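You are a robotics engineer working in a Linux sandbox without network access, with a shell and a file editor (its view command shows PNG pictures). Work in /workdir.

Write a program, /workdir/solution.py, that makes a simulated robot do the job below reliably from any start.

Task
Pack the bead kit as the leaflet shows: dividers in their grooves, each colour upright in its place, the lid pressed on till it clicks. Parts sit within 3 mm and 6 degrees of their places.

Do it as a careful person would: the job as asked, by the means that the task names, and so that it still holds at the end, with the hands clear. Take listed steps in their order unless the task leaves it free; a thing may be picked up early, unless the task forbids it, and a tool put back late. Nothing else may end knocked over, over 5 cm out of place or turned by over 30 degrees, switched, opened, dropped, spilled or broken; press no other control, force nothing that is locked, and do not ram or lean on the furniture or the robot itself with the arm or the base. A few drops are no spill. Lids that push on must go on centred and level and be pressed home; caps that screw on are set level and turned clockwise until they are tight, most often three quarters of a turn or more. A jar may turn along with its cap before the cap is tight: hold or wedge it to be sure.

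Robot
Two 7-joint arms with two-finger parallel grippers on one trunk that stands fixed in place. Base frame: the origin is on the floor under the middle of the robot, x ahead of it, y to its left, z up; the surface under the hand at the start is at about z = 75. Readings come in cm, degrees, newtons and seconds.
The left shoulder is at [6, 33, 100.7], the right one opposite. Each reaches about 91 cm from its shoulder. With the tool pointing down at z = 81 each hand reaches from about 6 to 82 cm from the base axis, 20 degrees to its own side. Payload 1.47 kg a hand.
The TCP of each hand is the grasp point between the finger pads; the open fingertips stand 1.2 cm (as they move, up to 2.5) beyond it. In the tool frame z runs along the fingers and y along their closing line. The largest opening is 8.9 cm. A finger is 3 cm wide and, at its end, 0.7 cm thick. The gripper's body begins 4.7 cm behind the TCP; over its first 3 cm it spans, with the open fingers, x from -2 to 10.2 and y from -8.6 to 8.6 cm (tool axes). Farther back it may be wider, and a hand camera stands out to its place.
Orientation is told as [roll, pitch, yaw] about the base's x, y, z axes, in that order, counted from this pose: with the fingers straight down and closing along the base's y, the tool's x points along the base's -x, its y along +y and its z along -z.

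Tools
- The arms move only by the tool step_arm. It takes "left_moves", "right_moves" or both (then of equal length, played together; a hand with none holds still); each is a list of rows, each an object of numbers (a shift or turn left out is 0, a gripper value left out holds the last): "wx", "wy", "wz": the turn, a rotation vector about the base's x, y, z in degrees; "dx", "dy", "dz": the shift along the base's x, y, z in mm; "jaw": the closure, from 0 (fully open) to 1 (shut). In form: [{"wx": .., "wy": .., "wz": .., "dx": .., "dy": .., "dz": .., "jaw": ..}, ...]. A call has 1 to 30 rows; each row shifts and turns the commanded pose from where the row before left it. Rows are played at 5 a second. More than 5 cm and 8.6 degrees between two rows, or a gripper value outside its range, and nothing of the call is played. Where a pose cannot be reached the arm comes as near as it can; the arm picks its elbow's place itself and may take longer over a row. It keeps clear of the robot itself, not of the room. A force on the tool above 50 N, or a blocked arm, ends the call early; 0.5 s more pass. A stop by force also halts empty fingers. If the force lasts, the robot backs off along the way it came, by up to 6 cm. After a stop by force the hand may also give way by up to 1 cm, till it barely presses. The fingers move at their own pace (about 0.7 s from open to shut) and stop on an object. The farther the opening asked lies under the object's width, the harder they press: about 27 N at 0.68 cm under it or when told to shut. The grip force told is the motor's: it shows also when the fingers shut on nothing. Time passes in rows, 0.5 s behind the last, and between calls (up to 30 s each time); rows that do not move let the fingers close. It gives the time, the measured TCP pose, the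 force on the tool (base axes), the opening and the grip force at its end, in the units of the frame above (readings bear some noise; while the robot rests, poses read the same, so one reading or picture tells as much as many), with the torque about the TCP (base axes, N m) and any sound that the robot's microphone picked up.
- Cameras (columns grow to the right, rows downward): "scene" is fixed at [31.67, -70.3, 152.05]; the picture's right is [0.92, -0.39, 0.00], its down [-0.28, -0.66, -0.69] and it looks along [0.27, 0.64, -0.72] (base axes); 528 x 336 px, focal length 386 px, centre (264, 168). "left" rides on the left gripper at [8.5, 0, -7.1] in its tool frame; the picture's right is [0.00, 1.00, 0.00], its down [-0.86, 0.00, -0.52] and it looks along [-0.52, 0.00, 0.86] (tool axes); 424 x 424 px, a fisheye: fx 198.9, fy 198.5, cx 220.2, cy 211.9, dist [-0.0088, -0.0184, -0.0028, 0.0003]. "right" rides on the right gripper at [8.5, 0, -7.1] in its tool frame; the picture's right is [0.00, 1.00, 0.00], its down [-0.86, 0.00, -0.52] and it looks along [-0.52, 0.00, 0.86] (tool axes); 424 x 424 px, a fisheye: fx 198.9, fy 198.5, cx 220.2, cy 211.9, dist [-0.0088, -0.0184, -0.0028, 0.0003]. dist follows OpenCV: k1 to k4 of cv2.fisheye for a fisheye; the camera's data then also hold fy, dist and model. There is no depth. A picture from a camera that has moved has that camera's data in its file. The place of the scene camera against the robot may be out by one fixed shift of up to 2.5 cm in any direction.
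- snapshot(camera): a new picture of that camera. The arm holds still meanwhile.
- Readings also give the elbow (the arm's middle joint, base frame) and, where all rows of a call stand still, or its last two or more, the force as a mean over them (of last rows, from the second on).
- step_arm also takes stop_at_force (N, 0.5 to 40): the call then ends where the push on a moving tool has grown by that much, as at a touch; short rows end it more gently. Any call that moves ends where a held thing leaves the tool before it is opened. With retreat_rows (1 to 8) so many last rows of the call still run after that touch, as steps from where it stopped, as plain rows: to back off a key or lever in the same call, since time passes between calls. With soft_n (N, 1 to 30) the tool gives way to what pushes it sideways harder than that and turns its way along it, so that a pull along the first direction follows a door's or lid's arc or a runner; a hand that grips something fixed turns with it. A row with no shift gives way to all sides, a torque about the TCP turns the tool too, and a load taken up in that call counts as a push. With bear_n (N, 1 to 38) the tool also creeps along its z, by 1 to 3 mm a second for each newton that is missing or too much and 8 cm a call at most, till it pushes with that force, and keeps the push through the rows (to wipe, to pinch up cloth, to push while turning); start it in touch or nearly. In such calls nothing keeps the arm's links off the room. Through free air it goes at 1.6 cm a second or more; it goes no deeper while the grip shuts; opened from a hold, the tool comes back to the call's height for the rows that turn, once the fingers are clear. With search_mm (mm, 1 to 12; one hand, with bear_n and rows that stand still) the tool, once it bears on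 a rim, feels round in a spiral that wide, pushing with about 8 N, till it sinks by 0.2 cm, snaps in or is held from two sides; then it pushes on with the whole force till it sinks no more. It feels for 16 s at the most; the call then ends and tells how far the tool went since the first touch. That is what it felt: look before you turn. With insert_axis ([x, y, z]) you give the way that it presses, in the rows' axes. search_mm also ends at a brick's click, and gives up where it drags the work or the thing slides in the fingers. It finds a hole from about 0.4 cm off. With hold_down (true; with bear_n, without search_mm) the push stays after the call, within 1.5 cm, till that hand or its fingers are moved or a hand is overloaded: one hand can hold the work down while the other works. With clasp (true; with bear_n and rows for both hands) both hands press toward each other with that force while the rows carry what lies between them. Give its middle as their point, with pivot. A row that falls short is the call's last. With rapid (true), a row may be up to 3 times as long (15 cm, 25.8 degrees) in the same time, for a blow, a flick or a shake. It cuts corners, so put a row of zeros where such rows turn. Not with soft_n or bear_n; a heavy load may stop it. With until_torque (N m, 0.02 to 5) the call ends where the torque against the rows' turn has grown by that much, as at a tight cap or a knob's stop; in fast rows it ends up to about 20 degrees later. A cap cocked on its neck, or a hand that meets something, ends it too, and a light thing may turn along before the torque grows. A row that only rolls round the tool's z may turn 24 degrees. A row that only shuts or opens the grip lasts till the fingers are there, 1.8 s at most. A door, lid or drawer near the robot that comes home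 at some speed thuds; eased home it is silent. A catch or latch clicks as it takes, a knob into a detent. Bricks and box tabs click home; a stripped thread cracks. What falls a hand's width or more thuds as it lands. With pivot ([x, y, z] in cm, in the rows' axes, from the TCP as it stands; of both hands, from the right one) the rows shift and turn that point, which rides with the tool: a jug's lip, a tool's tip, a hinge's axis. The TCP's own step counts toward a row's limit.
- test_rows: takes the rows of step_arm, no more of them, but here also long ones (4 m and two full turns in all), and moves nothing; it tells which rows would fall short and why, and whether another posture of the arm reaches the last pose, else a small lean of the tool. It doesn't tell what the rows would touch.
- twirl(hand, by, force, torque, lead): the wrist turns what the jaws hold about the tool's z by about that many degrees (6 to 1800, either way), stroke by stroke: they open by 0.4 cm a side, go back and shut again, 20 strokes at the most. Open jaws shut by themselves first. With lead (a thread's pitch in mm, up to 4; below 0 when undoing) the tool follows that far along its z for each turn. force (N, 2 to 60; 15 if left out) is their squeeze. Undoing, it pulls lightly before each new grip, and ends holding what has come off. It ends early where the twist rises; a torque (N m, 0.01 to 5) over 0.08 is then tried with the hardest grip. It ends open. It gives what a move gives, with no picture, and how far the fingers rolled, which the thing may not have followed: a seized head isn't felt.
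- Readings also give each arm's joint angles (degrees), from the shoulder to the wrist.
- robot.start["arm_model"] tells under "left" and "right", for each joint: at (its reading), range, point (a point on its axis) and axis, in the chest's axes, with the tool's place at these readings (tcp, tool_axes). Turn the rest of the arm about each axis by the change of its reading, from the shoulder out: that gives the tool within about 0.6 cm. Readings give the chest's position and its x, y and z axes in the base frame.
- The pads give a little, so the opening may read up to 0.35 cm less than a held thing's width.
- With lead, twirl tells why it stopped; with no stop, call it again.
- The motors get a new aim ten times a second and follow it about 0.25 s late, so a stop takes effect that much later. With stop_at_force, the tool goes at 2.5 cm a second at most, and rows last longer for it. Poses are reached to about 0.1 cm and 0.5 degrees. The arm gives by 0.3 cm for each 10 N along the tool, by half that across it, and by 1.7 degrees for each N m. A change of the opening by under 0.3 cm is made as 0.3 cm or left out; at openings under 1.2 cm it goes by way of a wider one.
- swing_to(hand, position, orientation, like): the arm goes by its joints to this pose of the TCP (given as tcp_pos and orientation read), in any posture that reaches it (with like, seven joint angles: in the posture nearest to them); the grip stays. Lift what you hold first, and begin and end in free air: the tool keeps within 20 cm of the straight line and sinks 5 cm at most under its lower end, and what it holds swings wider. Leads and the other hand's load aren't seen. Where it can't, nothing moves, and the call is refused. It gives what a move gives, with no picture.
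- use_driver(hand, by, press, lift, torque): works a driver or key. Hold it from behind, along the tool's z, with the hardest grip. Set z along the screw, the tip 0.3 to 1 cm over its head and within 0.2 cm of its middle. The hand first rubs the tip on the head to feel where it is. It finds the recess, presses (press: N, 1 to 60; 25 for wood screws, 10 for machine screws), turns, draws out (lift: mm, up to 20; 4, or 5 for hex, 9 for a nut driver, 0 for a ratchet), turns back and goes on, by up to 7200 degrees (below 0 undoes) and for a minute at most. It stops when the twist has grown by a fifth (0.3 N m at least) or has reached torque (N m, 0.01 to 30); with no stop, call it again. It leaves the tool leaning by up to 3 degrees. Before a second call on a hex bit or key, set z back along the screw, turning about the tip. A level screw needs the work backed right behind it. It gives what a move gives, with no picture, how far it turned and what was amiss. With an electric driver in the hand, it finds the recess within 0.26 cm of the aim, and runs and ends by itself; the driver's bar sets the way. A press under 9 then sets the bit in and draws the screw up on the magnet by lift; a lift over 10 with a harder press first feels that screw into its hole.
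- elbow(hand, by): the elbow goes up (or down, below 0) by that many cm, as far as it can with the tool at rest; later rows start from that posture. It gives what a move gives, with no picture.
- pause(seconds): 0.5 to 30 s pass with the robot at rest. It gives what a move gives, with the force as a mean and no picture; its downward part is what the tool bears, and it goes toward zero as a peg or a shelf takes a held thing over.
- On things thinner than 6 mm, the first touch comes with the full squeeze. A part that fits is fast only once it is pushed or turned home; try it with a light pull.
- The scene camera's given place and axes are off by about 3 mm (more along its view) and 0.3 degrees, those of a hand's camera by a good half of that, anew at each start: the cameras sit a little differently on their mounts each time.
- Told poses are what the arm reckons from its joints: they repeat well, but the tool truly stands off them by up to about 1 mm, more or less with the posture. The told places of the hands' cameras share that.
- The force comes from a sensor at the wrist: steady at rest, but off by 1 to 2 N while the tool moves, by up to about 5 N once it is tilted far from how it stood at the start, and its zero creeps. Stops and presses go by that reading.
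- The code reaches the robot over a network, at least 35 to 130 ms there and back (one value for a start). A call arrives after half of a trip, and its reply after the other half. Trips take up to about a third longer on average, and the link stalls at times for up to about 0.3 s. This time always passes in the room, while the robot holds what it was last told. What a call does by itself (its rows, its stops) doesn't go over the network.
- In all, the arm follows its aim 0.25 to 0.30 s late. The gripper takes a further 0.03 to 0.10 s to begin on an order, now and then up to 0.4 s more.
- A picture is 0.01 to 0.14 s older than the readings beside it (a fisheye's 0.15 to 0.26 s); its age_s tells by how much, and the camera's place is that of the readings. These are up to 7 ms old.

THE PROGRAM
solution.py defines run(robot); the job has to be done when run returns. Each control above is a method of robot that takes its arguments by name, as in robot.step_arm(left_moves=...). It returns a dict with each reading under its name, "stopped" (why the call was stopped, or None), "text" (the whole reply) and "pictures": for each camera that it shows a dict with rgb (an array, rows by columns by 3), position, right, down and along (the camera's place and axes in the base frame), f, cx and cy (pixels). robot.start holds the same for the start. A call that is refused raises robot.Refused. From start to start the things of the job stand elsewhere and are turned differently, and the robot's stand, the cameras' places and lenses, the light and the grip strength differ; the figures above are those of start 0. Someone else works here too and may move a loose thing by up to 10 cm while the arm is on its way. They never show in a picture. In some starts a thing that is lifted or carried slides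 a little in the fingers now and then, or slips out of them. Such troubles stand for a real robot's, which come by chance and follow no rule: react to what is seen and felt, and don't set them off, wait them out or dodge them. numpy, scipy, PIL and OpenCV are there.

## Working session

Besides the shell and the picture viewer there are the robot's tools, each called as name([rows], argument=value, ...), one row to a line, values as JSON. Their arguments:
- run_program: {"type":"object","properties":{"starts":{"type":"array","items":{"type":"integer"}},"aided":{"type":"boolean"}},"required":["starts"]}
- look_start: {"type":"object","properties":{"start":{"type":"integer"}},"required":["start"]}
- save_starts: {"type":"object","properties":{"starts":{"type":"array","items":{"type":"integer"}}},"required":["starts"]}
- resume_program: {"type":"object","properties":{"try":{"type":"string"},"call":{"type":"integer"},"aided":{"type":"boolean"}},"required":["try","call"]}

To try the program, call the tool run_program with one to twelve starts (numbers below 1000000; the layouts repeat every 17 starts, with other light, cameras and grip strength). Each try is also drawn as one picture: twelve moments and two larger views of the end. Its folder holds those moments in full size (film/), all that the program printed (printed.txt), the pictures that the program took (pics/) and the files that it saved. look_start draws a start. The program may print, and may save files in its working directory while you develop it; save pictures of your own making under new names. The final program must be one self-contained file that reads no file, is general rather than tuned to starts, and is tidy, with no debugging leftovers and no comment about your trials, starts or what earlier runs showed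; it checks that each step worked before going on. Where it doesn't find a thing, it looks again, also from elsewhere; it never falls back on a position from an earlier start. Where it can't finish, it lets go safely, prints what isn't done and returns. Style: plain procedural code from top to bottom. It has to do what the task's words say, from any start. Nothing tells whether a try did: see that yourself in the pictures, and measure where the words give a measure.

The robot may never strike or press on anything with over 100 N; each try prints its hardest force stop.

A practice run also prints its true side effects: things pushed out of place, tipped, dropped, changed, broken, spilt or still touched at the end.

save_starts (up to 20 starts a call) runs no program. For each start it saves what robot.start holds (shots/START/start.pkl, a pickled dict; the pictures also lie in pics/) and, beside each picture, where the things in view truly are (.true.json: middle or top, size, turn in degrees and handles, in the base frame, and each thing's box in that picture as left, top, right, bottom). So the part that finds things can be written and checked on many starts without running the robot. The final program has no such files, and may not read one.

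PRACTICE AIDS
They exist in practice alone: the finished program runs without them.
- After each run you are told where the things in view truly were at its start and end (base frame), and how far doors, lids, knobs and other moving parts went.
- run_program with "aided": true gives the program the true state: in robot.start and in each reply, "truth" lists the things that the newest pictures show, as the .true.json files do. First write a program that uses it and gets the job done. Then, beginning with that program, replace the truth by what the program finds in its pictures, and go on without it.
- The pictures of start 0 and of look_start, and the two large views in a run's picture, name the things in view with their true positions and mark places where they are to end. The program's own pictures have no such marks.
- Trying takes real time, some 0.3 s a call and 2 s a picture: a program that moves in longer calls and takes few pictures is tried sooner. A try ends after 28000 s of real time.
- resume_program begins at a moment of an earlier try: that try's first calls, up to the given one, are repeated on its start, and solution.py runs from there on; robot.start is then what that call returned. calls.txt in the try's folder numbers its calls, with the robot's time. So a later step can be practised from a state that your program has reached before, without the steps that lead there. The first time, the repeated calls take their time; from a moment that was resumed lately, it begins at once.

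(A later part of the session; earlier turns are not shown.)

```bash
cd /workdir; cat src/4_job.py
```

```text
# ---------------------------------------------------------------- getting to know the scene

def locate_box(pics):
    """Takes the box's rough pose from pictures. Tells whether it was found."""
    area = grid(np.arange(25, 95, 0.5), np.arange(-50, 50, 0.5), RIM - 1)
    [(contrast, pose)] = find_rectangles(pics, [box_pink(pic) for pic in pics], area, BOX_HALF, 3,
                                         np.arange(-90, 90, 2.5))
    if contrast > 0.55:
        state['box'] = pose + [0, 0, 1, 0]
    return contrast > 0.55


def measure_box(pic, reach=8):
    """Updates the box's pose, which has some play in its holder."""
    pose, quality = fit_box(pic, reach)
    if quality < 0.6:
        raise Setback('the box is not where it was')
    state['box'] = pose


def calibrate(hand):
    for attempt in range(4):
        tips = from_kit([-3, 1.5 * attempt * SIDE[hand], RIM + 4])
        travel(hand, tool_pose(tips, state['box'][3]), opening=0)
        call('pause', seconds=0.5)
        pic = look(hand)
        if attempt:
            locate_box([pic])
        state['box'] = fit_box(pic, 16)[0]
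        offset = camera_offset(pic)
        if offset is not None:
            state['offset'][hand] = offset
            return
    raise Setback('the %s camera has no clear view of the box' % hand)


def survey(hand, shift=0):
    """Pictures of the hand's half of the mat from several places."""
    pics = []
    for x, y, turn in ((-4, 4, 35), (4, 20, 35), (-10, 20, 35), (-5, 35, 35), (6, 28, 170)):
        travel(hand, view_pose(hand, x + shift, SIDE[hand] * (y - abs(shift)), 93, turn), opening=0)
        pics.append(look(hand))
    state['views'][hand] = pics


def all_views():
    return [pic for pics in state['views'].values() for pic in pics]


def search(find):
    """What a finder finds in the survey pictures; if nothing, it surveys anew."""
    found = find(all_views()) if state['views'] else None
    for shift in (0, 5, -5):
        if found is not None:
            break
        for hand in sorted(SIDE, key=lambda hand: hand != state['busy']):
            survey(hand, shift)
        found = find(all_views())
    if found is None:
        raise Setback('it is nowhere to be seen')
    return found


def get_ready():
    state['offset'] = {hand: np.zeros(3) for hand in SIDE}
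    pics = [look(hand) for hand in SIDE]
    for x, y in ((48, 18), (58, 24), (45, 30)):
        if locate_box(pics):
            break
        for hand in SIDE:
            move(hand, np.r_[x, SIDE[hand] * y, 102, state['aim'][hand][3:]])
        pics = [look(hand) for hand in SIDE]
    if 'box' not in state and not locate_box(pics):
        raise Setback('the box is nowhere to be seen')
    for hand in SIDE:
        park(hand)
    for hand in SIDE:
        calibrate(hand)
        survey(hand)
    pics = all_views()
    state['lid'] = find_lid(pics)
    state['racks'] = [(pose, length) for length in (LONG, SHORT) for pose in find_dividers(pics, length)]


# ---------------------------------------------------------------- dividers

def plan_divider(centre, line, groove, groove_line):
    """The hand, yaws, pitch and grip offset with which both rack and groove are in reach."""
    plans = []
    for hand in SIDE:
        yaw = wrist_yaw(hand, centre, line, 180)
        final = yaw + wrap(groove_line - yaw, 180)
        for pitch in (0, 10, -10, 15, -15, 20, -20, 25, -25):
            shift = 2.3 * np.sign(pitch)
            far = max(stretch(hand, place + shift * heading(way), way, pitch)
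                      for place, way in ((centre, yaw), (groove, final)))
            plans.append((20 * max(far - REACH, 0) + abs(pitch) + far / 100, hand, yaw, pitch, shift))
    return min(plans)[1:]


def divider_is_home(hand, groove, length):
    """Looks at a groove from the side, where a divider that stands too high seems shifted."""
    across = (0, 9 if groove[1] * SIDE[hand] < 0 else 8) if length == SHORT else (0, 0)
    pose = view_pose(hand, -2, groove[1] + SIDE[hand] * across[1], TRAVEL + 1)
    travel(hand, np.r_[pose[:5], state['box'][3]], opening=FULL_OPENING if length == LONG else 3)
    pic = look(hand)
    measure_box(pic)
    home = np.r_[from_kit([*groove, FLOOR + DIVIDER_HEIGHT]), state['box'][3] + 90 * (length == SHORT)]
    pose, quality = fit_divider_sides(pic, home, length - 1.6)
    miss = abs((pose - home)[:3] @ heading(home[3])) + abs(np.radians(pose[3] - home[3])) * length / 2
    return quality > 0.6 and miss < 0.35


def put_divider(groove, length):
    line = 90 * (length == LONG)
    pose = search(lambda pics: next((pose for pose in find_dividers(pics, length) if all(
        np.linalg.norm(pose[:2] - taken[:2]) > 1.5 for taken in state['taken'])), None))
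    hand, yaw, pitch, shift = plan_divider(pose[:3], pose[3] + 90, from_kit([*groove, 0]),
                                           state['box'][3] + line)
    depth = 1.15 - 1.5 * abs(np.sin(np.radians(pitch)))
    for _ in range(3):
        travel(hand, tool_pose(pose[:3] + shift * heading(yaw) + 2.5 * UP, yaw, pitch), opening=1.8)
        pic, rough = look(hand), pose
        pose, quality = fit_outline(pic, pic['white'], rectangle((0.1, length / 2)), pose, 10)
        if quality < 0.6:
            raise Setback('the divider is not where it was')
        yaw += wrap(pose[3] + 90 - yaw, 180)
        if np.linalg.norm(pose[:2] - rough[:2]) < 0.5:
            break
    goal = tool_pose(pose[:3] + shift * heading(yaw) - depth * UP, yaw, pitch)
    line_up(hand, raised(goal, 1.5))
    lower(hand, goal[2], 4, 0.6)
    grip(hand, pose[:3], 0.1, 0.5)

    for _ in range(4):
        yaw += wrap(state['box'][3] + line - yaw, 180)
        hover = carrying_pose(hand, from_kit([*groove, RIM + DIVIDER_HEIGHT + 1.7]), yaw, pitch)
        rise(hand, hover[2], 1.0)
        move(hand, hover, 2.0, rest=3)
        pic = look(hand)
        measure_box(pic)
        home = from_kit([*groove, FLOOR + DIVIDER_HEIGHT])
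        if length == SHORT:
            crossing, quality = fit_divider_sides(pic, np.r_[home, state['box'][3]], 7, (0,))
            home += np.clip(crossing[:3] - home, -0.2, 0.2) * 0.7 * (quality > 0.5)
        yaw += wrap(state['box'][3] + line - yaw, 180)
        if feel_in(hand, carrying_pose(hand, home, yaw, pitch), RIM - FLOOR + 0.4, 1.5):
            break
    release(hand, 1.5)
    if not divider_is_home(hand, groove, length):
        raise Setback('the divider is not down in its grooves')
    state['taken'].append(pose)


# ---------------------------------------------------------------- packs and reels

def cell_of(index):
    return from_kit([CELL * (0.5 - index // 5), CELL * (2 - index % 5), FLOOR + HEIGHT / 2])


def note_rounds(pics):
    """Notes the packs and reels that are still to be packed, leaving out false finds."""
    packed = [cell_of(index) for index in range(state['packed'])]
    state['loose'] = []
    for kind in dict.fromkeys(LEAFLET[state['packed']:]):
        for thing in find_rounds(pics, kind):
            known = packed + [other['centre'] for other in state['loose']]
            wanted = sum(other['kind'] == kind for other in state['loose']) < LEAFLET.count(kind)
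            if (wanted and thing['quality'] > 0.45
                    and all(np.linalg.norm(thing['centre'][:2] - place[:2]) > 2.4 for place in known)):
                state['loose'].append(thing)


def choose_round(index, pics=None):
    """The loose thing for a cell; of two reels, the one on the cell's side."""
    if pics is not None:
        note_rounds(pics)
    side = np.sign(to_kit(cell_of(index))[1])
    things = [thing for thing in state['loose'] if thing['kind'] == LEAFLET[index]]
    return max(things, default=None,
               key=lambda thing: thing['quality'] + 0.2 * side * np.sign(to_kit(thing['centre'])[1]))


def clearance(places, thing, low=False):
    """How far each place is from the box, the lid's handle and the other loose things.

    With low, also from the lid's plate and the racks.
    """
    blocks = [(state['box'], BOX_HALF)]
    if state['lid'] is not None:
        blocks.append((state['lid'], LID_HALF if low else (0.6, 3.3)))
    if low:
        blocks += [(pose, (0.7, length / 2)) for pose, length in state['racks']]
    gaps = [np.linalg.norm(np.maximum(abs(turned(places - pose[:3], -pose[3])[..., :2]) - half, 0), axis=-1)
            for pose, half in blocks]
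    gaps += [np.linalg.norm((places - other['centre'])[..., :2], axis=-1) - RADIUS
             for other in state['loose'] if other is not thing]
    return np.min(gaps, 0)


def free_spot(hand, thing, hands):
    """A clear place on the hand's half of the mat that these hands all reach."""
    spots = grid(np.arange(-16, 8.0), SIDE[hand] * np.arange(16, 29.0), MAT).reshape(-1, 3)
    places = from_kit(spots)
    strain = [sum(max(abs(stretch(one, place) - 51) - 15, 0) for one in hands) for place in places]
    score = np.minimum(clearance(places, thing, True), 5.5) - strain - 0.03 * abs(spots[:, 1])
    return places[score.argmax()]


def plan_grasp(hand, thing):
    """The pose in which to grip a pack or reel."""
    centre, tilt = thing['centre'], thing['tilt']
    inward = -90 * SIDE[hand] + state['box'][3]
    if tilt >= 90 and thing.get('laid'):
        yaw = wrist_yaw(hand, centre, thing['yaw'] + 180 if tilt == 90 else inward + 180)
        tips = centre + 0.4 * axis_of(tilt, thing['yaw']) + 0.5 * tool_axes([0, -25, yaw])[2]
        return tool_pose(tips, yaw, -25)
    if tilt % 180:
        yaws = wrist_yaw(hand, centre, thing['yaw'], 180) + SIDE[hand] * np.array([0, 180])
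        tips = centre - (0.8 if tilt > 45 else 0.0) * UP
    else:
        yaws = azimuth(hand, centre) + SIDE[hand] * np.arange(20, 200, 10)
        if in_box(centre):
            yaws = state['box'][3] + SIDE[hand] * np.array([0, 90])
        tips = centre + (HEIGHT / 2 - 0.9) * UP
    fingers = grid(np.array([-1.5, 0, 1.5]), np.array([-3.3, -2.6, 2.6, 3.3]), 0)
    plans = []
    for yaw in yaws:
        room = min(clearance(centre + turned(fingers, yaw), thing).min(), 1.2)
        camera = to_kit(centre - 10 * heading(yaw))[0]
        wound = SIDE[hand] * (yaw - azimuth(hand, centre))
        for pitch in (0, -10, 10, -20, 20):
            cost = (abs(pitch) / 30 - room + abs(wound - 35) / 300 + max(10 - wound, 0) / 10
                    + max(camera - 14, 0) / 3 + max(stretch(hand, centre, yaw, pitch) - REACH, 0))
            plans.append((cost, yaw, pitch))
    _, yaw, pitch = min(plans)
    return tool_pose(tips, yaw, pitch)


def pick_round(hand, thing):
    """Looks at a thing from the side and from just above, updates its pose, and grips it."""
    for _ in range(4):
        goal = plan_grasp(hand, thing)
        above = goal.copy()
        above[:3] -= 4.2 * tool_axes(goal[3:])[2]
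        easy = from_kit([-6, SIDE[hand] * 14, 0])
        aside = min((thing['centre'] + side * 12 * heading(goal[5] + 90) for side in (1, -1)),
                    key=lambda place: np.linalg.norm((place - easy)[:2]))
        aside = view_pose(hand, *to_kit(aside)[:2], TRAVEL)
        travel(hand, np.r_[aside[:5], goal[5]], opening=4.6)
        pics = [look(hand)]
        travel(hand, above)
        pics.append(look(hand))
        seen = fit_round(pics, thing['kind'], thing['centre'])
        latest = fit_round(pics[1:], thing['kind'], seen['centre'], 0.4)
        if min(seen['quality'], latest['quality']) < 0.45:
            raise Setback('it is not where it was')
        thing.update(seen)
        better = plan_grasp(hand, thing)
        if np.linalg.norm((better - goal)[:3]) < 1.2 and np.linalg.norm((better - goal)[3:]) < 25:
            break
    else:
        raise Setback('it does not keep still')
    near = better.copy()
    near[:3] -= 2.6 * tool_axes(better[3:])[2]
    move(hand, near, 1.0, rest=0)
    state['aim'][hand][:2] = pose_of(hand)[:2]
    play(hand, better, 0.6, stop_at_force=5)
    if pose_of(hand)[2] > better[2] + 0.55:
        raise Setback('the fingers are held up')
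    grip(hand, thing['centre'], 2.6, 3.6)
    rise(hand, TRAVEL - 1)


def set_aside(hand, thing, hands):
    """Sets the held thing down on a free place: upright if it can, else ready to be stood up."""
    _, _, _, _, pitch, yaw = state['aim'][hand]
    lean = thing['tilt'] * (1 if heading(thing['yaw']) @ heading(yaw) > 0 else -1)
    place, outward = free_spot(hand, thing, hands), state['box'][3] + 90 * SIDE[hand]
    if thing.get('laid') and thing['tilt'] >= 90:
        place, yaw, pitch, tilt = thing['centre'], outward, 52, thing['tilt'] - 90
        way = outward + 180
    elif thing['tilt'] >= 58:
        yaw = wrist_yaw(hand, place, outward + 180 * (lean > 0))
        tilt, way = max(thing['tilt'], 90), outward + 180
    else:
        yaw = outward if lean else azimuth(hand, place) + 35 * SIDE[hand]
        pitch, tilt, way = np.clip(pitch - lean, -25, 50), 0, 0
    centre = np.r_[place[:2], MAT + RADIUS]
    goal = carrying_pose(hand, centre, yaw, pitch)
    move(hand, raised(goal, max(TRAVEL - 1 - goal[2], 5)), 2.0, rest=0)
    move(hand, raised(goal, 1.8), 1.5, rest=0)
    lower(hand, goal[2] - 1.2)
    thing.update(centre=centre, tilt=tilt, yaw=way, laid=True)
    release(hand, 4.8)
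    back = state['aim'][hand].copy()
    back[:3] += 2 * UP - 2 * tool_axes(back[3:])[2]
    move(hand, back, 1.0, rest=0)


def misplacement(hand, index):
    """How far the thing in a cell stands from its middle, or None if it isn't upright in it."""
    pic = look(hand)
    measure_box(pic)
    centre, quality = fit_top(pic, LEAFLET[index], cell_of(index))
    return centre - cell_of(index) if quality > 0.6 else None


def put_in_cell(hand, thing, index):
    """Stands the held thing in its cell, and takes it up again while it is off the middle."""
    hover = carrying_pose(hand, cell_of(index), state['box'][3], 0)
    move(hand, raised(hover, TRAVEL - 0.5 - hover[2]), 2.5, rest=3)
    measure_box(look(hand))
    for allowed in (0.16, 0.18, 0.2, 0.22, 0.25):
        goal = carrying_pose(hand, cell_of(index), state['box'][3], 0)
        move(hand, raised(goal, 2.4), 1.5, rest=0)
        line_up(hand, raised(goal, 1.0))
        lower(hand, goal[2] - 0.3)
        seat, slack = pose_of(hand), state['width'] + 0.38
        release(hand, slack)
        rise(hand, TRAVEL - 1, 1.0)
        move(hand, raised(state['aim'][hand], 1), opening=5.5, rest=3)
        miss = misplacement(hand, index)
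        if miss is None or np.linalg.norm(miss) > 0.9:
            raise Setback('it does not stand in its cell')
        if np.linalg.norm(miss) < allowed:
            return
        seat[2] = max(seat[2], goal[2])
        move(hand, raised(seat, 2.2), 1.5, slack, rest=2)
        line_up(hand, raised(seat, 1.1))
        lower(hand, seat[2])
        grip(hand, cell_of(index) + miss, 2.6, 3.6)
    raise Setback('it is off the middle of its cell')


def put_round(index):
    if state['stale']:
        state['views'].clear()
    thing = choose_round(index)
    if thing is None or state['stale']:
        thing = search(lambda pics: choose_round(index, pics))
    for _ in range(6):
        cell = cell_of(index)
        able = [hand for hand in SIDE if max(stretch(hand, cell), stretch(hand, thing['centre'])) < REACH + 0.5]
        hand = nearer_hand(thing['centre'])
        if thing['tilt'] == 0 and able and hand not in able:
            hand = able[0]
        pick_round(hand, thing)
        if thing['tilt'] == 0 and hand in able and abs(state['aim'][hand][4]) < 1:
            put_in_cell(hand, thing, index)
            state['loose'] = [other for other in state['loose'] if other is not thing]
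            state['packed'] += 1
            return
        set_aside(hand, thing, {hand, nearer_hand(cell)})
    raise Setback('it will not stand up')


# ---------------------------------------------------------------- lid

def put_lid():
    pose = search(find_lid)
    hand = nearer_hand(state['box'])
    handle = (LID_HANDLE - LID_PLATE) * UP
    for height in (8, 2):
        yaw = wrist_yaw(hand, pose, pose[3] + 90, 180)
        travel(hand, tool_pose(pose[:3] + handle + height * UP, yaw), opening=4)
        pic = look(hand)
        pose, quality = fit_outline(pic, pic['white'], rectangle(LID_HALF), pose, 10)
        if quality < 0.5:
            raise Setback('the lid is not where it was')
    yaw = wrist_yaw(hand, pose, pose[3] + 90, 180)
    goal = tool_pose(pose[:3] + handle - 1.6 * UP, yaw)
    line_up(hand, raised(goal, 1.8))
    lower(hand, goal[2], 4, 0.6)
    grip(hand, pose[:3], 0.9, 1.5)

    yaw = wrist_yaw(hand, state['box'], state['box'][3] + 90, 180)
    goal = carrying_pose(hand, from_kit([0, 0, RIM + 0.3]), yaw, 0)
    rise(hand, goal[2] + 3, 1.0)
    move(hand, raised(goal, 3), 1.5)
    feel_in(hand, goal, 1.6, 0.6)
    release(hand, 3)
    press_lid(hand)


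def press_lid(hand):
    top = RIM + 0.3 + LID_HANDLE - LID_PLATE + TIP
    rise(hand, top + 1.2)
    set_opening(hand, 0)
    if not lower(hand, top - 0.6, 4) or pose_of(hand)[2] > top + 0.35:
        raise Setback('the lid does not sit level on the box')
    for force in (12, 20, 26, 32, 38, 38):
        play(hand, state['aim'][hand], 1.0, rest=8, bear_n=force)
        if 'snap' in state['reading']['text']:
            rise(hand, TRAVEL + 4)
            return
    raise Setback('the lid does not click')


# ---------------------------------------------------------------- the job

def attempt(what, step, *arguments):
    """Does a step, with fresh looks after each setback. Tells whether it got done."""
    state['stale'] = False
    for _ in range(6):
        try:
            step(*arguments)
            return True
        except Setback as setback:
            print('%s: %s.' % (what, setback))
            state['stale'] = True
            state['views'].clear()
            if state['busy']:
                let_go(state['busy'])
    return False


def run(robot):
    state.clear()
    state.update(robot=robot, reading=robot.start, aim={}, views={}, busy=None, held=None, taken=[],
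                 mount={}, packed=0, loose=[])
    for hand in SIDE:
        state['aim'][hand] = pose = pose_of(hand)
        state['mount'][hand] = tool_axes(pose[3:]) @ (robot.start['pictures'][hand]['position'] - pose[:3])
    steps = [('looking round', get_ready), ('long divider', put_divider, (0, 0), LONG)]
    steps += [('short divider %d' % (n + 1), put_divider, (0, CELL * (1.5 - n)), SHORT) for n in range(4)]
    steps += [('cell %d (%s)' % (n + 1, kind), put_round, n) for n, kind in enumerate(LEAFLET)]
    steps += [('lid', put_lid)]
    for done, step in enumerate(steps):
        if not attempt(*step):
            print('Not done:', ', '.join(step[0] for step in steps[done:]))
            break
    else:
        print('The kit is packed and its lid has clicked.')
    if state['busy']:
        park(state['busy'])
```

```bash
cd /workdir; cat src/2_vision.py
```

```text
# ---------------------------------------------------------------- geometry

def heading(yaw):
    return np.array([np.cos(np.radians(yaw)), np.sin(np.radians(yaw)), 0.0])


def bearing(vector):
    return np.degrees(np.arctan2(vector[1], vector[0]))


def wrap(angle, period=360):
    return (angle + period / 2) % period - period / 2


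def turned(vectors, yaw):
    return np.asarray(vectors, float) @ np.array([heading(yaw), heading(yaw + 90), UP])


def tool_axes(angles):
    """The tool's x, y and z in the base frame, as rows."""
    return Rotation.from_euler('xyz', angles, degrees=True).as_matrix().T * [[-1], [1], [-1]]


def grid(xs, ys, z):
    return np.stack(np.broadcast_arrays(xs[:, None], ys[None, :], z), -1)


def from_kit(points):
    return turned(points, state['box'][3]) + [*state['box'][:2], 0]


def to_kit(points):
    return turned(np.subtract(points, [*state['box'][:2], 0]), -state['box'][3])


def in_box(place, margin=0):
    return (abs(to_kit(place)[:2]) < np.add(BOX_HALF, margin)).all()


def kit_area(margin, step, z):
    """An even grid of places over the mat and a margin round it."""
    xs, ys = [np.arange(-half - margin, half + margin, step) for half in MAT_HALF]
    return from_kit(grid(xs + MAT_MIDDLE, ys, z))


# ---------------------------------------------------------------- pictures

def project(pic, points):
    """The pixels of base-frame points in a hand camera's picture."""
    x, y, z = np.moveaxis((points - pic['position']) @ pic['axes'].T, -1, 0)
    radius = np.hypot(x, y) + 1e-9
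    angle = np.minimum(np.arctan2(radius, z), 1.3)
    scale = angle * np.polyval([*pic['dist'][::-1], 1], angle ** 2) / radius
    return np.stack([pic['cx'] + pic['f'] * scale * x, pic['cy'] + pic['fy'] * scale * y], -1)


def sample(pic, image, points):
    """The image's values at a two-dimensional array of points; NaN where they aren't seen."""
    pixels = project(pic, points).astype(np.float32)
    return cv2.remap(image, pixels, None, cv2.INTER_LINEAR, borderValue=(np.nan,) * 4)


def gripper_mask(pic, opening):
    """True where the picture shows the gripper or lies outside the lens's circle."""
    rows, columns = np.indices(pic['rgb'].shape[:2])
    mask = np.hypot(columns - pic['cx'], rows - pic['cy']) > 205
    mask = (mask | (rows > pic['cy'] + 96)).astype(np.uint8)
    tip = TIP - 1.26 * (opening / FULL_OPENING) ** 3.2
    finger = [(-0.1, 0.25), (0.9, 0.25), (1.5, -1.3), (-0.1, -4.2), (2.0, -4.2)]
    for side in (1, -1):
        corners = [(x, side * (opening / 2 + y), tip + z) for x in (-1.7, 1.7) for y, z in finger]
        pixels = project(pic, pic['tool'][:3] + np.array(corners) @ tool_axes(pic['tool'][3:]))
        cv2.fillConvexPoly(mask, cv2.convexHull(np.int32(np.round(pixels))), 1)
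    return mask > 0


def prepare(raw, tool, opening, offset):
    """Adds a picture's hue, saturation and brightness, all relative to the mat's dark grey."""
    pic = dict(raw, tool=tool, axes=np.array([raw['right'], raw['down'], raw['along']]))
    pic['position'] = np.array(raw['position']) + offset @ pic['axes']
    rgb = raw['rgb'].astype(np.float32)
    hidden = gripper_mask(pic, opening)
    shown = np.where(hidden[..., None], np.float32(np.nan), rgb)
    greys = shown.reshape(-1, 3)
    if 'box' in state:
        spots = kit_area(0, 0.5, MAT)
        on_mat = sample(pic, shown, spots).reshape(-1, 3)
        greys = on_mat if np.isfinite(on_mat[:, 0]).sum() > 200 else greys
    level = greys.sum(1)
    low, high = np.nanpercentile(level, [12, 42])
    rgb = rgb / (greys[(level >= low) & (level <= high)].mean(0) + 1)
    hsv = cv2.cvtColor(rgb, cv2.COLOR_RGB2HSV)
    hsv[hidden] = np.nan
    pic['hue'], pic['saturation'], pic['value'] = cv2.split(hsv)
    pic['white'] = pic['value'] * (1 - pic['saturation'])
    pic['dark'] = -rgb.mean(2)
    pic['rosy'] = pic['white'] + rgb @ np.float32([2, -4, 2])
    return pic


def ramp(values, low, high):
    return np.clip((values - low) / (high - low), 0, 1)


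def box_pink(pic):
    return (ramp(abs(wrap(pic['hue'] + 15)), 50, 35) * ramp(pic['saturation'], 0.08, 0.14)
            * ramp(pic['value'], 1.2, 1.6))


# ---------------------------------------------------------------- box, lid and dividers

def find_rectangles(pics, maps, area, half, margin, yaws, count=1):
    """Where rectangles stand out most in maps of the pictures: a list of (contrast, flat pose).

    The area is an even grid of places; each place takes the mean of the maps that show it.
    """
    views = np.array([sample(pic, image, area) for pic, image in zip(pics, maps)])
    mean = np.float32(np.nansum(views, 0) / np.maximum(np.isfinite(views).sum(0), 1))
    step = area[1, 0] - area[0, 0]
    size = int((max(half) + margin) / np.linalg.norm(step)) + 1
    offsets = grid(*[np.arange(-size, size + 1) * np.linalg.norm(step)] * 2, 0)
    scores = []
    for yaw in yaws:
        outside = (abs(turned(offsets, bearing(step) - yaw)[..., :2]) - half).max(-1)
        inner, ring = outside <= 0, (outside > margin / 3) & (outside <= margin)
        kernel = np.float32(inner / inner.sum() - ring / ring.sum())
        scores.append(cv2.filter2D(mean, -1, kernel, borderType=cv2.BORDER_CONSTANT))
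    score, choice = np.max(scores, 0), np.argmax(scores, 0)
    found = []
    for _ in range(count):
        peak = np.unravel_index(score.argmax(), score.shape)
        yaw = yaws[choice[peak]]
        found.append((float(score[peak]), np.array([*area[peak], yaw])))
        outside = abs(turned(area - area[peak], -yaw)[..., :2]) - half
        score[(outside < np.maximum(half, margin)).all(-1)] = -1
    return found


def rectangle(half, spacing=0.4):
    """Points on a rectangle's outline and their outward normals."""
    points, normals = [], []
    for axis in (0, 1):
        span = max(half[1 - axis] - 0.6, 0.03)
        for along in np.linspace(-span, span, max(int(2 * span / spacing), 6)):
            for sign in (1, -1):
                normals.append(sign * np.eye(3)[axis])
                points.append(half[axis] * normals[-1] + along * np.eye(3)[1 - axis])
    return np.array(points), np.array(normals)


def fit_outline(pic, image, outline, pose, reach, free=(0, 1, 3), overhang=0.3):
    """Refines a flat pose from the edges of a bright thing on a darker ground.

    Edges are sought within reach pixels; sides that face the camera by more than the overhang
    aren't used. Returns the pose and the share of the seen edge points that agree with it, for
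    the worse of the two directions.
    """
    pose, free = np.array(pose, float), list(free)
    for width in (reach, reach, 4, 3):
        arms, normals = turned(outline[0], pose[3]), turned(outline[1], pose[3])
        points = pose[:3] + arms
        view = points - pic['position']
        pixels = project(pic, points + 0.1 * normals) - project(pic, points)
        density = np.maximum(10 * np.linalg.norm(pixels, axis=1), 1)
        steps = np.arange(-width - 2, width + 2.1, 0.125)
        across = steps[:, None] * (normals / density[:, None])[:, None]
        profile = sample(pic, image, points[:, None] + across)
        seen = np.isfinite(profile).all(1) & ((view * normals).sum(1) > -overhang)
        fall = -gaussian_filter1d(np.nan_to_num(profile), 6, order=1)[:, 16:-16]
        found = seen & (fall.max(1) > 0.01)
        shift = steps[16:-16][fall.argmax(1)]
        rise = -(view * normals).sum(1) / view[:, 2]
        swing = np.radians((np.cross(UP, arms) * normals).sum(1))
        effect = np.c_[normals[:, :2], rise, swing][:, free] * density[:, None]
        weight = found * 1.0
        for scale in (6, 4, 2, 1, 0.7, 0.7, 0.7):
            matrix = (effect.T * weight) @ effect + 0.01 * np.eye(len(free))
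            change = np.linalg.solve(matrix, (effect.T * weight) @ shift)
            miss = shift - effect @ change
            weight = found / (1 + (miss / scale) ** 2)
        pose[free] += change
    agree = found & (abs(miss) < 1.5)
    sides = [side for side in abs(outline[1][:, :2].T) > 0.5 if side.any()]
    return pose, min((agree & side).sum() / max((seen & side).sum(), 5) for side in sides)


def fit_box(pic, reach, free=(0, 1, 3)):
    return fit_outline(pic, pic['rosy'], rectangle(BOX_HALF), state['box'], reach, free)


def camera_offset(pic):
    """How far the camera truly is from its told place, along its own axes, or None.

    The picture shows the shut fingers over the box: the box's apparent size gives the height,
    and the fingertips give the rest.
    """
    box, quality = fit_box(pic, 14, free=(0, 1, 2, 3))
    pic = dict(pic, position=pic['position'] + (RIM - box[2]) * UP)
    points, normals = [], []
    for side in (1, -1):
        for t in np.linspace(0, 1, 6):
            points += [(-1.37, side * (0.22 + 0.25 * t), 0), (-1.5, side * 0.62, 0.15 + 0.6 * t)]
            normals += [(-1, 0, 0), (0, side, 0)]
    told = np.r_[pic['tool'][:3] + TIP * tool_axes(pic['tool'][3:])[2], pic['tool'][5]]
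    tips, match = fit_outline(pic, pic['dark'], np.array([points, normals]), told, 8, (0, 1), 99)
    offset = told[:3] - tips[:3] + (RIM - box[2]) * UP
    good = min(quality, match) > 0.6 and np.linalg.norm(offset) < 1.2
    return pic['axes'] @ offset if good else None


def thin_lines(pic):
    """Thin bright colourless lines, such as a divider's top edge."""
    white = np.nan_to_num(pic['white'])
    thin = white - cv2.morphologyEx(white, cv2.MORPH_OPEN, np.ones((6, 6), np.uint8))
    return ramp(thin, 0.1, 1.0) * ramp(pic['saturation'], 0.2, 0.12)


def find_dividers(pics, length):
    """The dividers of this length that stand outside the box, the nearest to the box first."""
    yaws = state['box'][3] + (0 if length == LONG else 90) + np.arange(-4, 5, 2)
    found = find_rectangles(pics, [thin_lines(pic) for pic in pics],
                            kit_area(1.5, 0.15, MAT + DIVIDER_HEIGHT), (0.16, length / 2), 0.8, yaws, 8)
    state['contrasts'] = found
    poses = [pose for contrast, pose in found if contrast > 0.33 and not in_box(pose[:3], 1.5)]
    return sorted(poses, key=lambda pose: np.linalg.norm(to_kit(pose[:3])[:2]))


def fit_divider_sides(pic, pose, length, free=(0, 1, 3)):
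    """Refines a divider's pose from the two long sides of its top edge."""
    points, normals = rectangle((0.1, length / 2), 0.2)
    sides = normals[:, 1] == 0
    return fit_outline(pic, pic['white'], (points[sides], normals[sides]), pose, 4, free, 99)


def find_lid(pics):
    """The lid's pose, found by the pink handle on its grey plate, or None."""
    area = kit_area(6, 0.25, MAT + LID_HANDLE)
    handles = find_rectangles(pics, [box_pink(pic) for pic in pics], area, (0.6, 3.3), 1.6,
                              np.arange(-90, 90, 5), 10)
    plate = grid(*[np.linspace(1 - half, half - 1, 15) for half in LID_HALF], 0)
    state['contrasts'] = []
    for contrast, pose in handles:
        pose[2] = MAT + LID_PLATE
        points = pose[:3] + turned(plate, pose[3])
        shades = np.array([sample(pic, pic['white'], points) for pic in pics])
        grey = ((shades > 1.15) & (shades < 2.1)).sum() / (np.isfinite(shades).sum() + 1)
        state['contrasts'].append((contrast, np.r_[pose[:3], 100*grey]))
        on_mat = abs(to_kit(pose[:3])[1]) < MAT_HALF[1] - LID_HALF[0]
        if contrast > 0.35 and grey > 0.7 and on_mat and not in_box(pose[:3], 2):
            return pose
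    return None


# ---------------------------------------------------------------- packs and reels

def round_model(kind, spacing, grow=0.0):
    """Surface points of a pack or reel about its middle: places, normals times area, levels."""
    radius, top = RADIUS + grow, HEIGHT / 2 + grow
    taper = 0.0 if kind == 'reel' or grow else 0.14
    rings = []
    rows = round(2 * top / spacing)
    for z in (np.arange(rows) + 0.5) * 2 * top / rows - top:
        level = float(abs(z) < 1.25) if kind == 'reel' else 1.0 if z > 0.8 else 0.5
        slope = taper if z < 0.8 else 0.0
        rings.append((radius + slope * (z - 0.8), z, 1, -slope, 2 * top / rows, level))
    for end, size in ((1, radius), (-1, radius - 2.3 * taper)):
        rows = round(size / spacing)
        for r in (np.arange(rows) + 0.5) * size / rows:
            level = float(r < HUB and end > 0) if kind == 'reel' else 1.0 if end > 0 else 0.5
            rings.append((r, end * top, 0, end, size / rows, level))
    points, patches, levels = [], [], []
    for r, z, outward, upward, width, level in rings:
        count = max(round(2 * np.pi * r / spacing / 1.5), 6)
        for angle in (np.arange(count) + len(points) * 0.618) * 360 / count:
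            points.append(r * heading(angle) + z * UP)
            patches.append((outward * heading(angle) + upward * UP) * width * 2 * np.pi * r / count)
            levels.append(level)
    return np.array(points), np.array(patches), np.array(levels)


def hub_dots(pic):
    """Small bright spots with dark grey all round them, such as a reel's hub."""
    value = cv2.GaussianBlur(np.nan_to_num(pic['value'], nan=3), (3, 3), 0.6)
    grey = ramp(cv2.blur(np.nan_to_num(pic['saturation']), (7, 7)), 0.25, 0.15)
    dots = []
    for radius in (3, 4, 6, 9):
        ring = cv2.circle(np.zeros((2 * radius + 1,) * 2, np.uint8), (radius, radius), radius, 1)
        around = cv2.dilate(value, ring)
        dots.append(ramp(value - around, 0.1, 0.35) * ramp(around, 1.9, 1.6))
    return np.max(dots, 0) * grey


def round_evidence(pic, kind, place):
    """Four maps: the level that the model predicts, its background, foreign colour, and hubs."""
    if kind == 'reel':
        level, hubs = ramp(pic['value'], 1.1, 1.55), hub_dots(pic)
        ground = np.ones_like(level)
        for middle, half, z, shade in ((MAT_MIDDLE, MAT_HALF, MAT, 0), (0, BOX_HALF, RIM, 1)):
            corners = np.array([(1, 1), (1, -1), (-1, -1), (-1, 1)]) * half + [middle, 0]
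            border = np.linspace(corners, np.roll(corners, -1, 0), 40, axis=1).reshape(-1, 2)
            pixels = project(pic, from_kit(np.c_[border, np.full(len(border), z)]))
            cv2.fillPoly(ground, [np.int32(np.round(pixels))], shade)
        window = int(4.2 * pic['f'] / np.linalg.norm(place - pic['position']))
        wide = cv2.morphologyEx(np.nan_to_num(abs(level - ground), nan=1), cv2.MORPH_OPEN,
                                np.ones((window, window), np.uint8))
        ground += wide * (1 - 2 * ground)
        foreign = ramp(pic['saturation'] * pic['value'], 0.3, 0.5)
    else:
        hue, tolerance, low, high = COLOURS[kind]
        level = (ramp(pic['saturation'], low, low + 0.12)
                 + ramp(pic['saturation'], 0.68 * high, 0.9 * high)) / 2
        level *= ramp(abs(wrap(pic['hue'] - hue)), tolerance + 3, tolerance - 3)
        level *= ramp(pic['value'], 0.3, 0.5)
        ground = foreign = hubs = np.zeros_like(level)
    return cv2.GaussianBlur(np.float32(np.dstack([level, ground, foreign, hubs])), (3, 3), 0.7)


def round_scores(pics, maps, model, centres, axes):
    """For each pose: the evidence that the model explains, and all evidence within its outline."""
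    first = np.cross(axes, [0.31, 0.17, 0.93])
    first /= np.linalg.norm(first, axis=1, keepdims=True)
    frames = np.stack([first, np.cross(axes, first), axes], 1)
    points, patches = centres[:, None] + model[0] @ frames, model[1] @ frames
    explained = present = 0
    for pic, image in zip(pics, maps):
        view = pic['position'] - points
        weight = 400 * np.maximum((patches * view).sum(-1), 0) / (view ** 2).sum(-1) ** 1.5
        level, ground, foreign, hubs = np.moveaxis(sample(pic, image, points), -1, 0)
        signal = (level - ground) ** 2
        bonus = 10 * hubs * model[2] * (model[1][:, 2] > 0)
        explained += np.nansum(weight * (signal - (level - model[2]) ** 2 - foreign + bonus), 1)
        present += np.nansum(weight * signal, 1)
    return explained, present


def axis_of(tilt, yaw):
    return np.sin(np.radians(tilt)) * heading(yaw) + np.cos(np.radians(tilt)) * UP


def descend(misfit, start, steps, limit):
    simplex = np.vstack([start, start + np.diag(steps)])
    options = {'initial_simplex': simplex, 'xatol': 0.01, 'fatol': 1e-3, 'maxfev': limit}
    return minimize(misfit, start, method='Nelder-Mead', options=options)


def fit_round(pics, kind, place, spacing=0.2):
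    """The pose of the pack or reel near a place, with its quality: the share that it explains."""
    maps = [round_evidence(pic, kind, place) for pic in pics]
    coarse, model = round_model(kind, 0.4), round_model(kind, spacing)
    shifts = np.arange(-1.2, 1.3, 0.6)
    centres = place + np.concatenate([grid(shifts, shifts, z) for z in (-0.7, 0.5)]).reshape(-1, 3)

    def gain(centre, tilt, yaw):
        on_mat = (abs(to_kit(centre)[:2] - [MAT_MIDDLE, 0]) < np.subtract(MAT_HALF, 0.5)).all()
        sunk = max((MAT if on_mat else TABLE) + HEIGHT / 2 - 0.2 - centre[2], 0)
        astray = max(np.linalg.norm(centre - place) - 3, 0) + sunk
        explained = round_scores(pics, maps, model, centre[None], axis_of(tilt, yaw)[None])[0][0]
        return explained - 10 * astray

    fits = []
    for tilt, step, trust in TILTS:
        yaws = np.arange(0, 360, step)
        table = np.array([round_scores(pics, maps, coarse, centres,
                                       np.tile(axis_of(tilt, yaw), (len(centres), 1)))[0]
                          for yaw in yaws])
        turn, shift = np.unravel_index(table.argmax(), table.shape)
        fit = descend(lambda x: -gain(x[:3], tilt, 30 * x[3]), [*centres[shift], yaws[turn] / 30],
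                      [0.4, 0.4, 0.6, 0.5], 30 / spacing)
        fits.append((-fit.fun * trust, tilt, fit.x[:3], 30 * fit.x[3]))
    state['fits'] = fits
    _, tilt, centre, yaw = max(fits, key=lambda fit: fit[0])
    levels = np.array([FLOOR] if in_box(centre) else [TABLE, MAT, MAT + LID_PLATE])
    levels += RADIUS if tilt == 90 else HEIGHT / 2
    z = levels[abs(levels - centre[2]).argmin()]
    if tilt % 90 == 0 and abs(z - centre[2]) < 0.7:
        fit = descend(lambda x: -gain(np.r_[x, z], tilt, yaw), centre[:2], [0.2, 0.2], 60)
        centre = np.r_[fit.x, z]
    halo = round_model(kind, 0.4, 1.0)
    around = round_scores(pics, maps, halo, centre[None], axis_of(tilt, yaw)[None])[1][0]
    explained = gain(centre, tilt, yaw)
    return {'kind': kind, 'centre': centre, 'tilt': tilt, 'yaw': yaw, 'gain': explained,
            'quality': explained / (around + 0.3)}


def fit_top(pic, kind, centre):
    """The centre of an upright pack or reel from its cap's or hub's edge, and the fit's quality."""
    if kind == 'reel':
        radius, image, marks = HUB, pic['value'], hub_dots(pic)
    else:
        radius, image = RADIUS - 0.05, pic['value'] * pic['saturation']
        marks = ramp(round_evidence(pic, kind, centre)[..., 0], 0.6, 1) * image
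    area = centre + grid(*[np.arange(-3.5, 3.55, 0.1)] * 2, HEIGHT / 2)
    [(contrast, top)] = find_rectangles([pic], [marks], area, (0.8 * radius,) * 2, radius / 2, [0])
    normals = np.array([heading(angle) for angle in range(0, 360, 10)])
    top, quality = fit_outline(pic, image, (radius * normals, normals), top, 6, (0, 1),
                               99 if kind == 'reel' else 1)
    return top[:3] - HEIGHT / 2 * UP, quality * (contrast > 0.1)


def find_rounds(pics, kind):
    """The likely packs or reels of a kind in the pictures, the best first."""
    maps = [round_evidence(pic, kind, pic['position'] - 25 * UP) for pic in pics]
    blobs = [abs(image[..., 0] - image[..., 1]) - image[..., 2] for image in maps]
    peaks = find_rectangles(pics, blobs, kit_area(13, 0.4, MAT + 1.5), (1.5, 1.5), 2.0, [0],
                            16 if kind == 'reel' else 4)
    if kind == 'reel':
        peaks = find_rectangles(pics, [6 * image[..., 3] for image in maps],
                                kit_area(13, 0.25, MAT + 2.5), (0.9, 0.9), 2.0, [0], 6) + peaks
    found = [fit_round(pics, kind, np.r_[pose[:2], MAT + 1.5], 0.4)
             for contrast, pose in peaks if contrast > 0.06]
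    return sorted(found, key=lambda thing: -thing['quality'])
```

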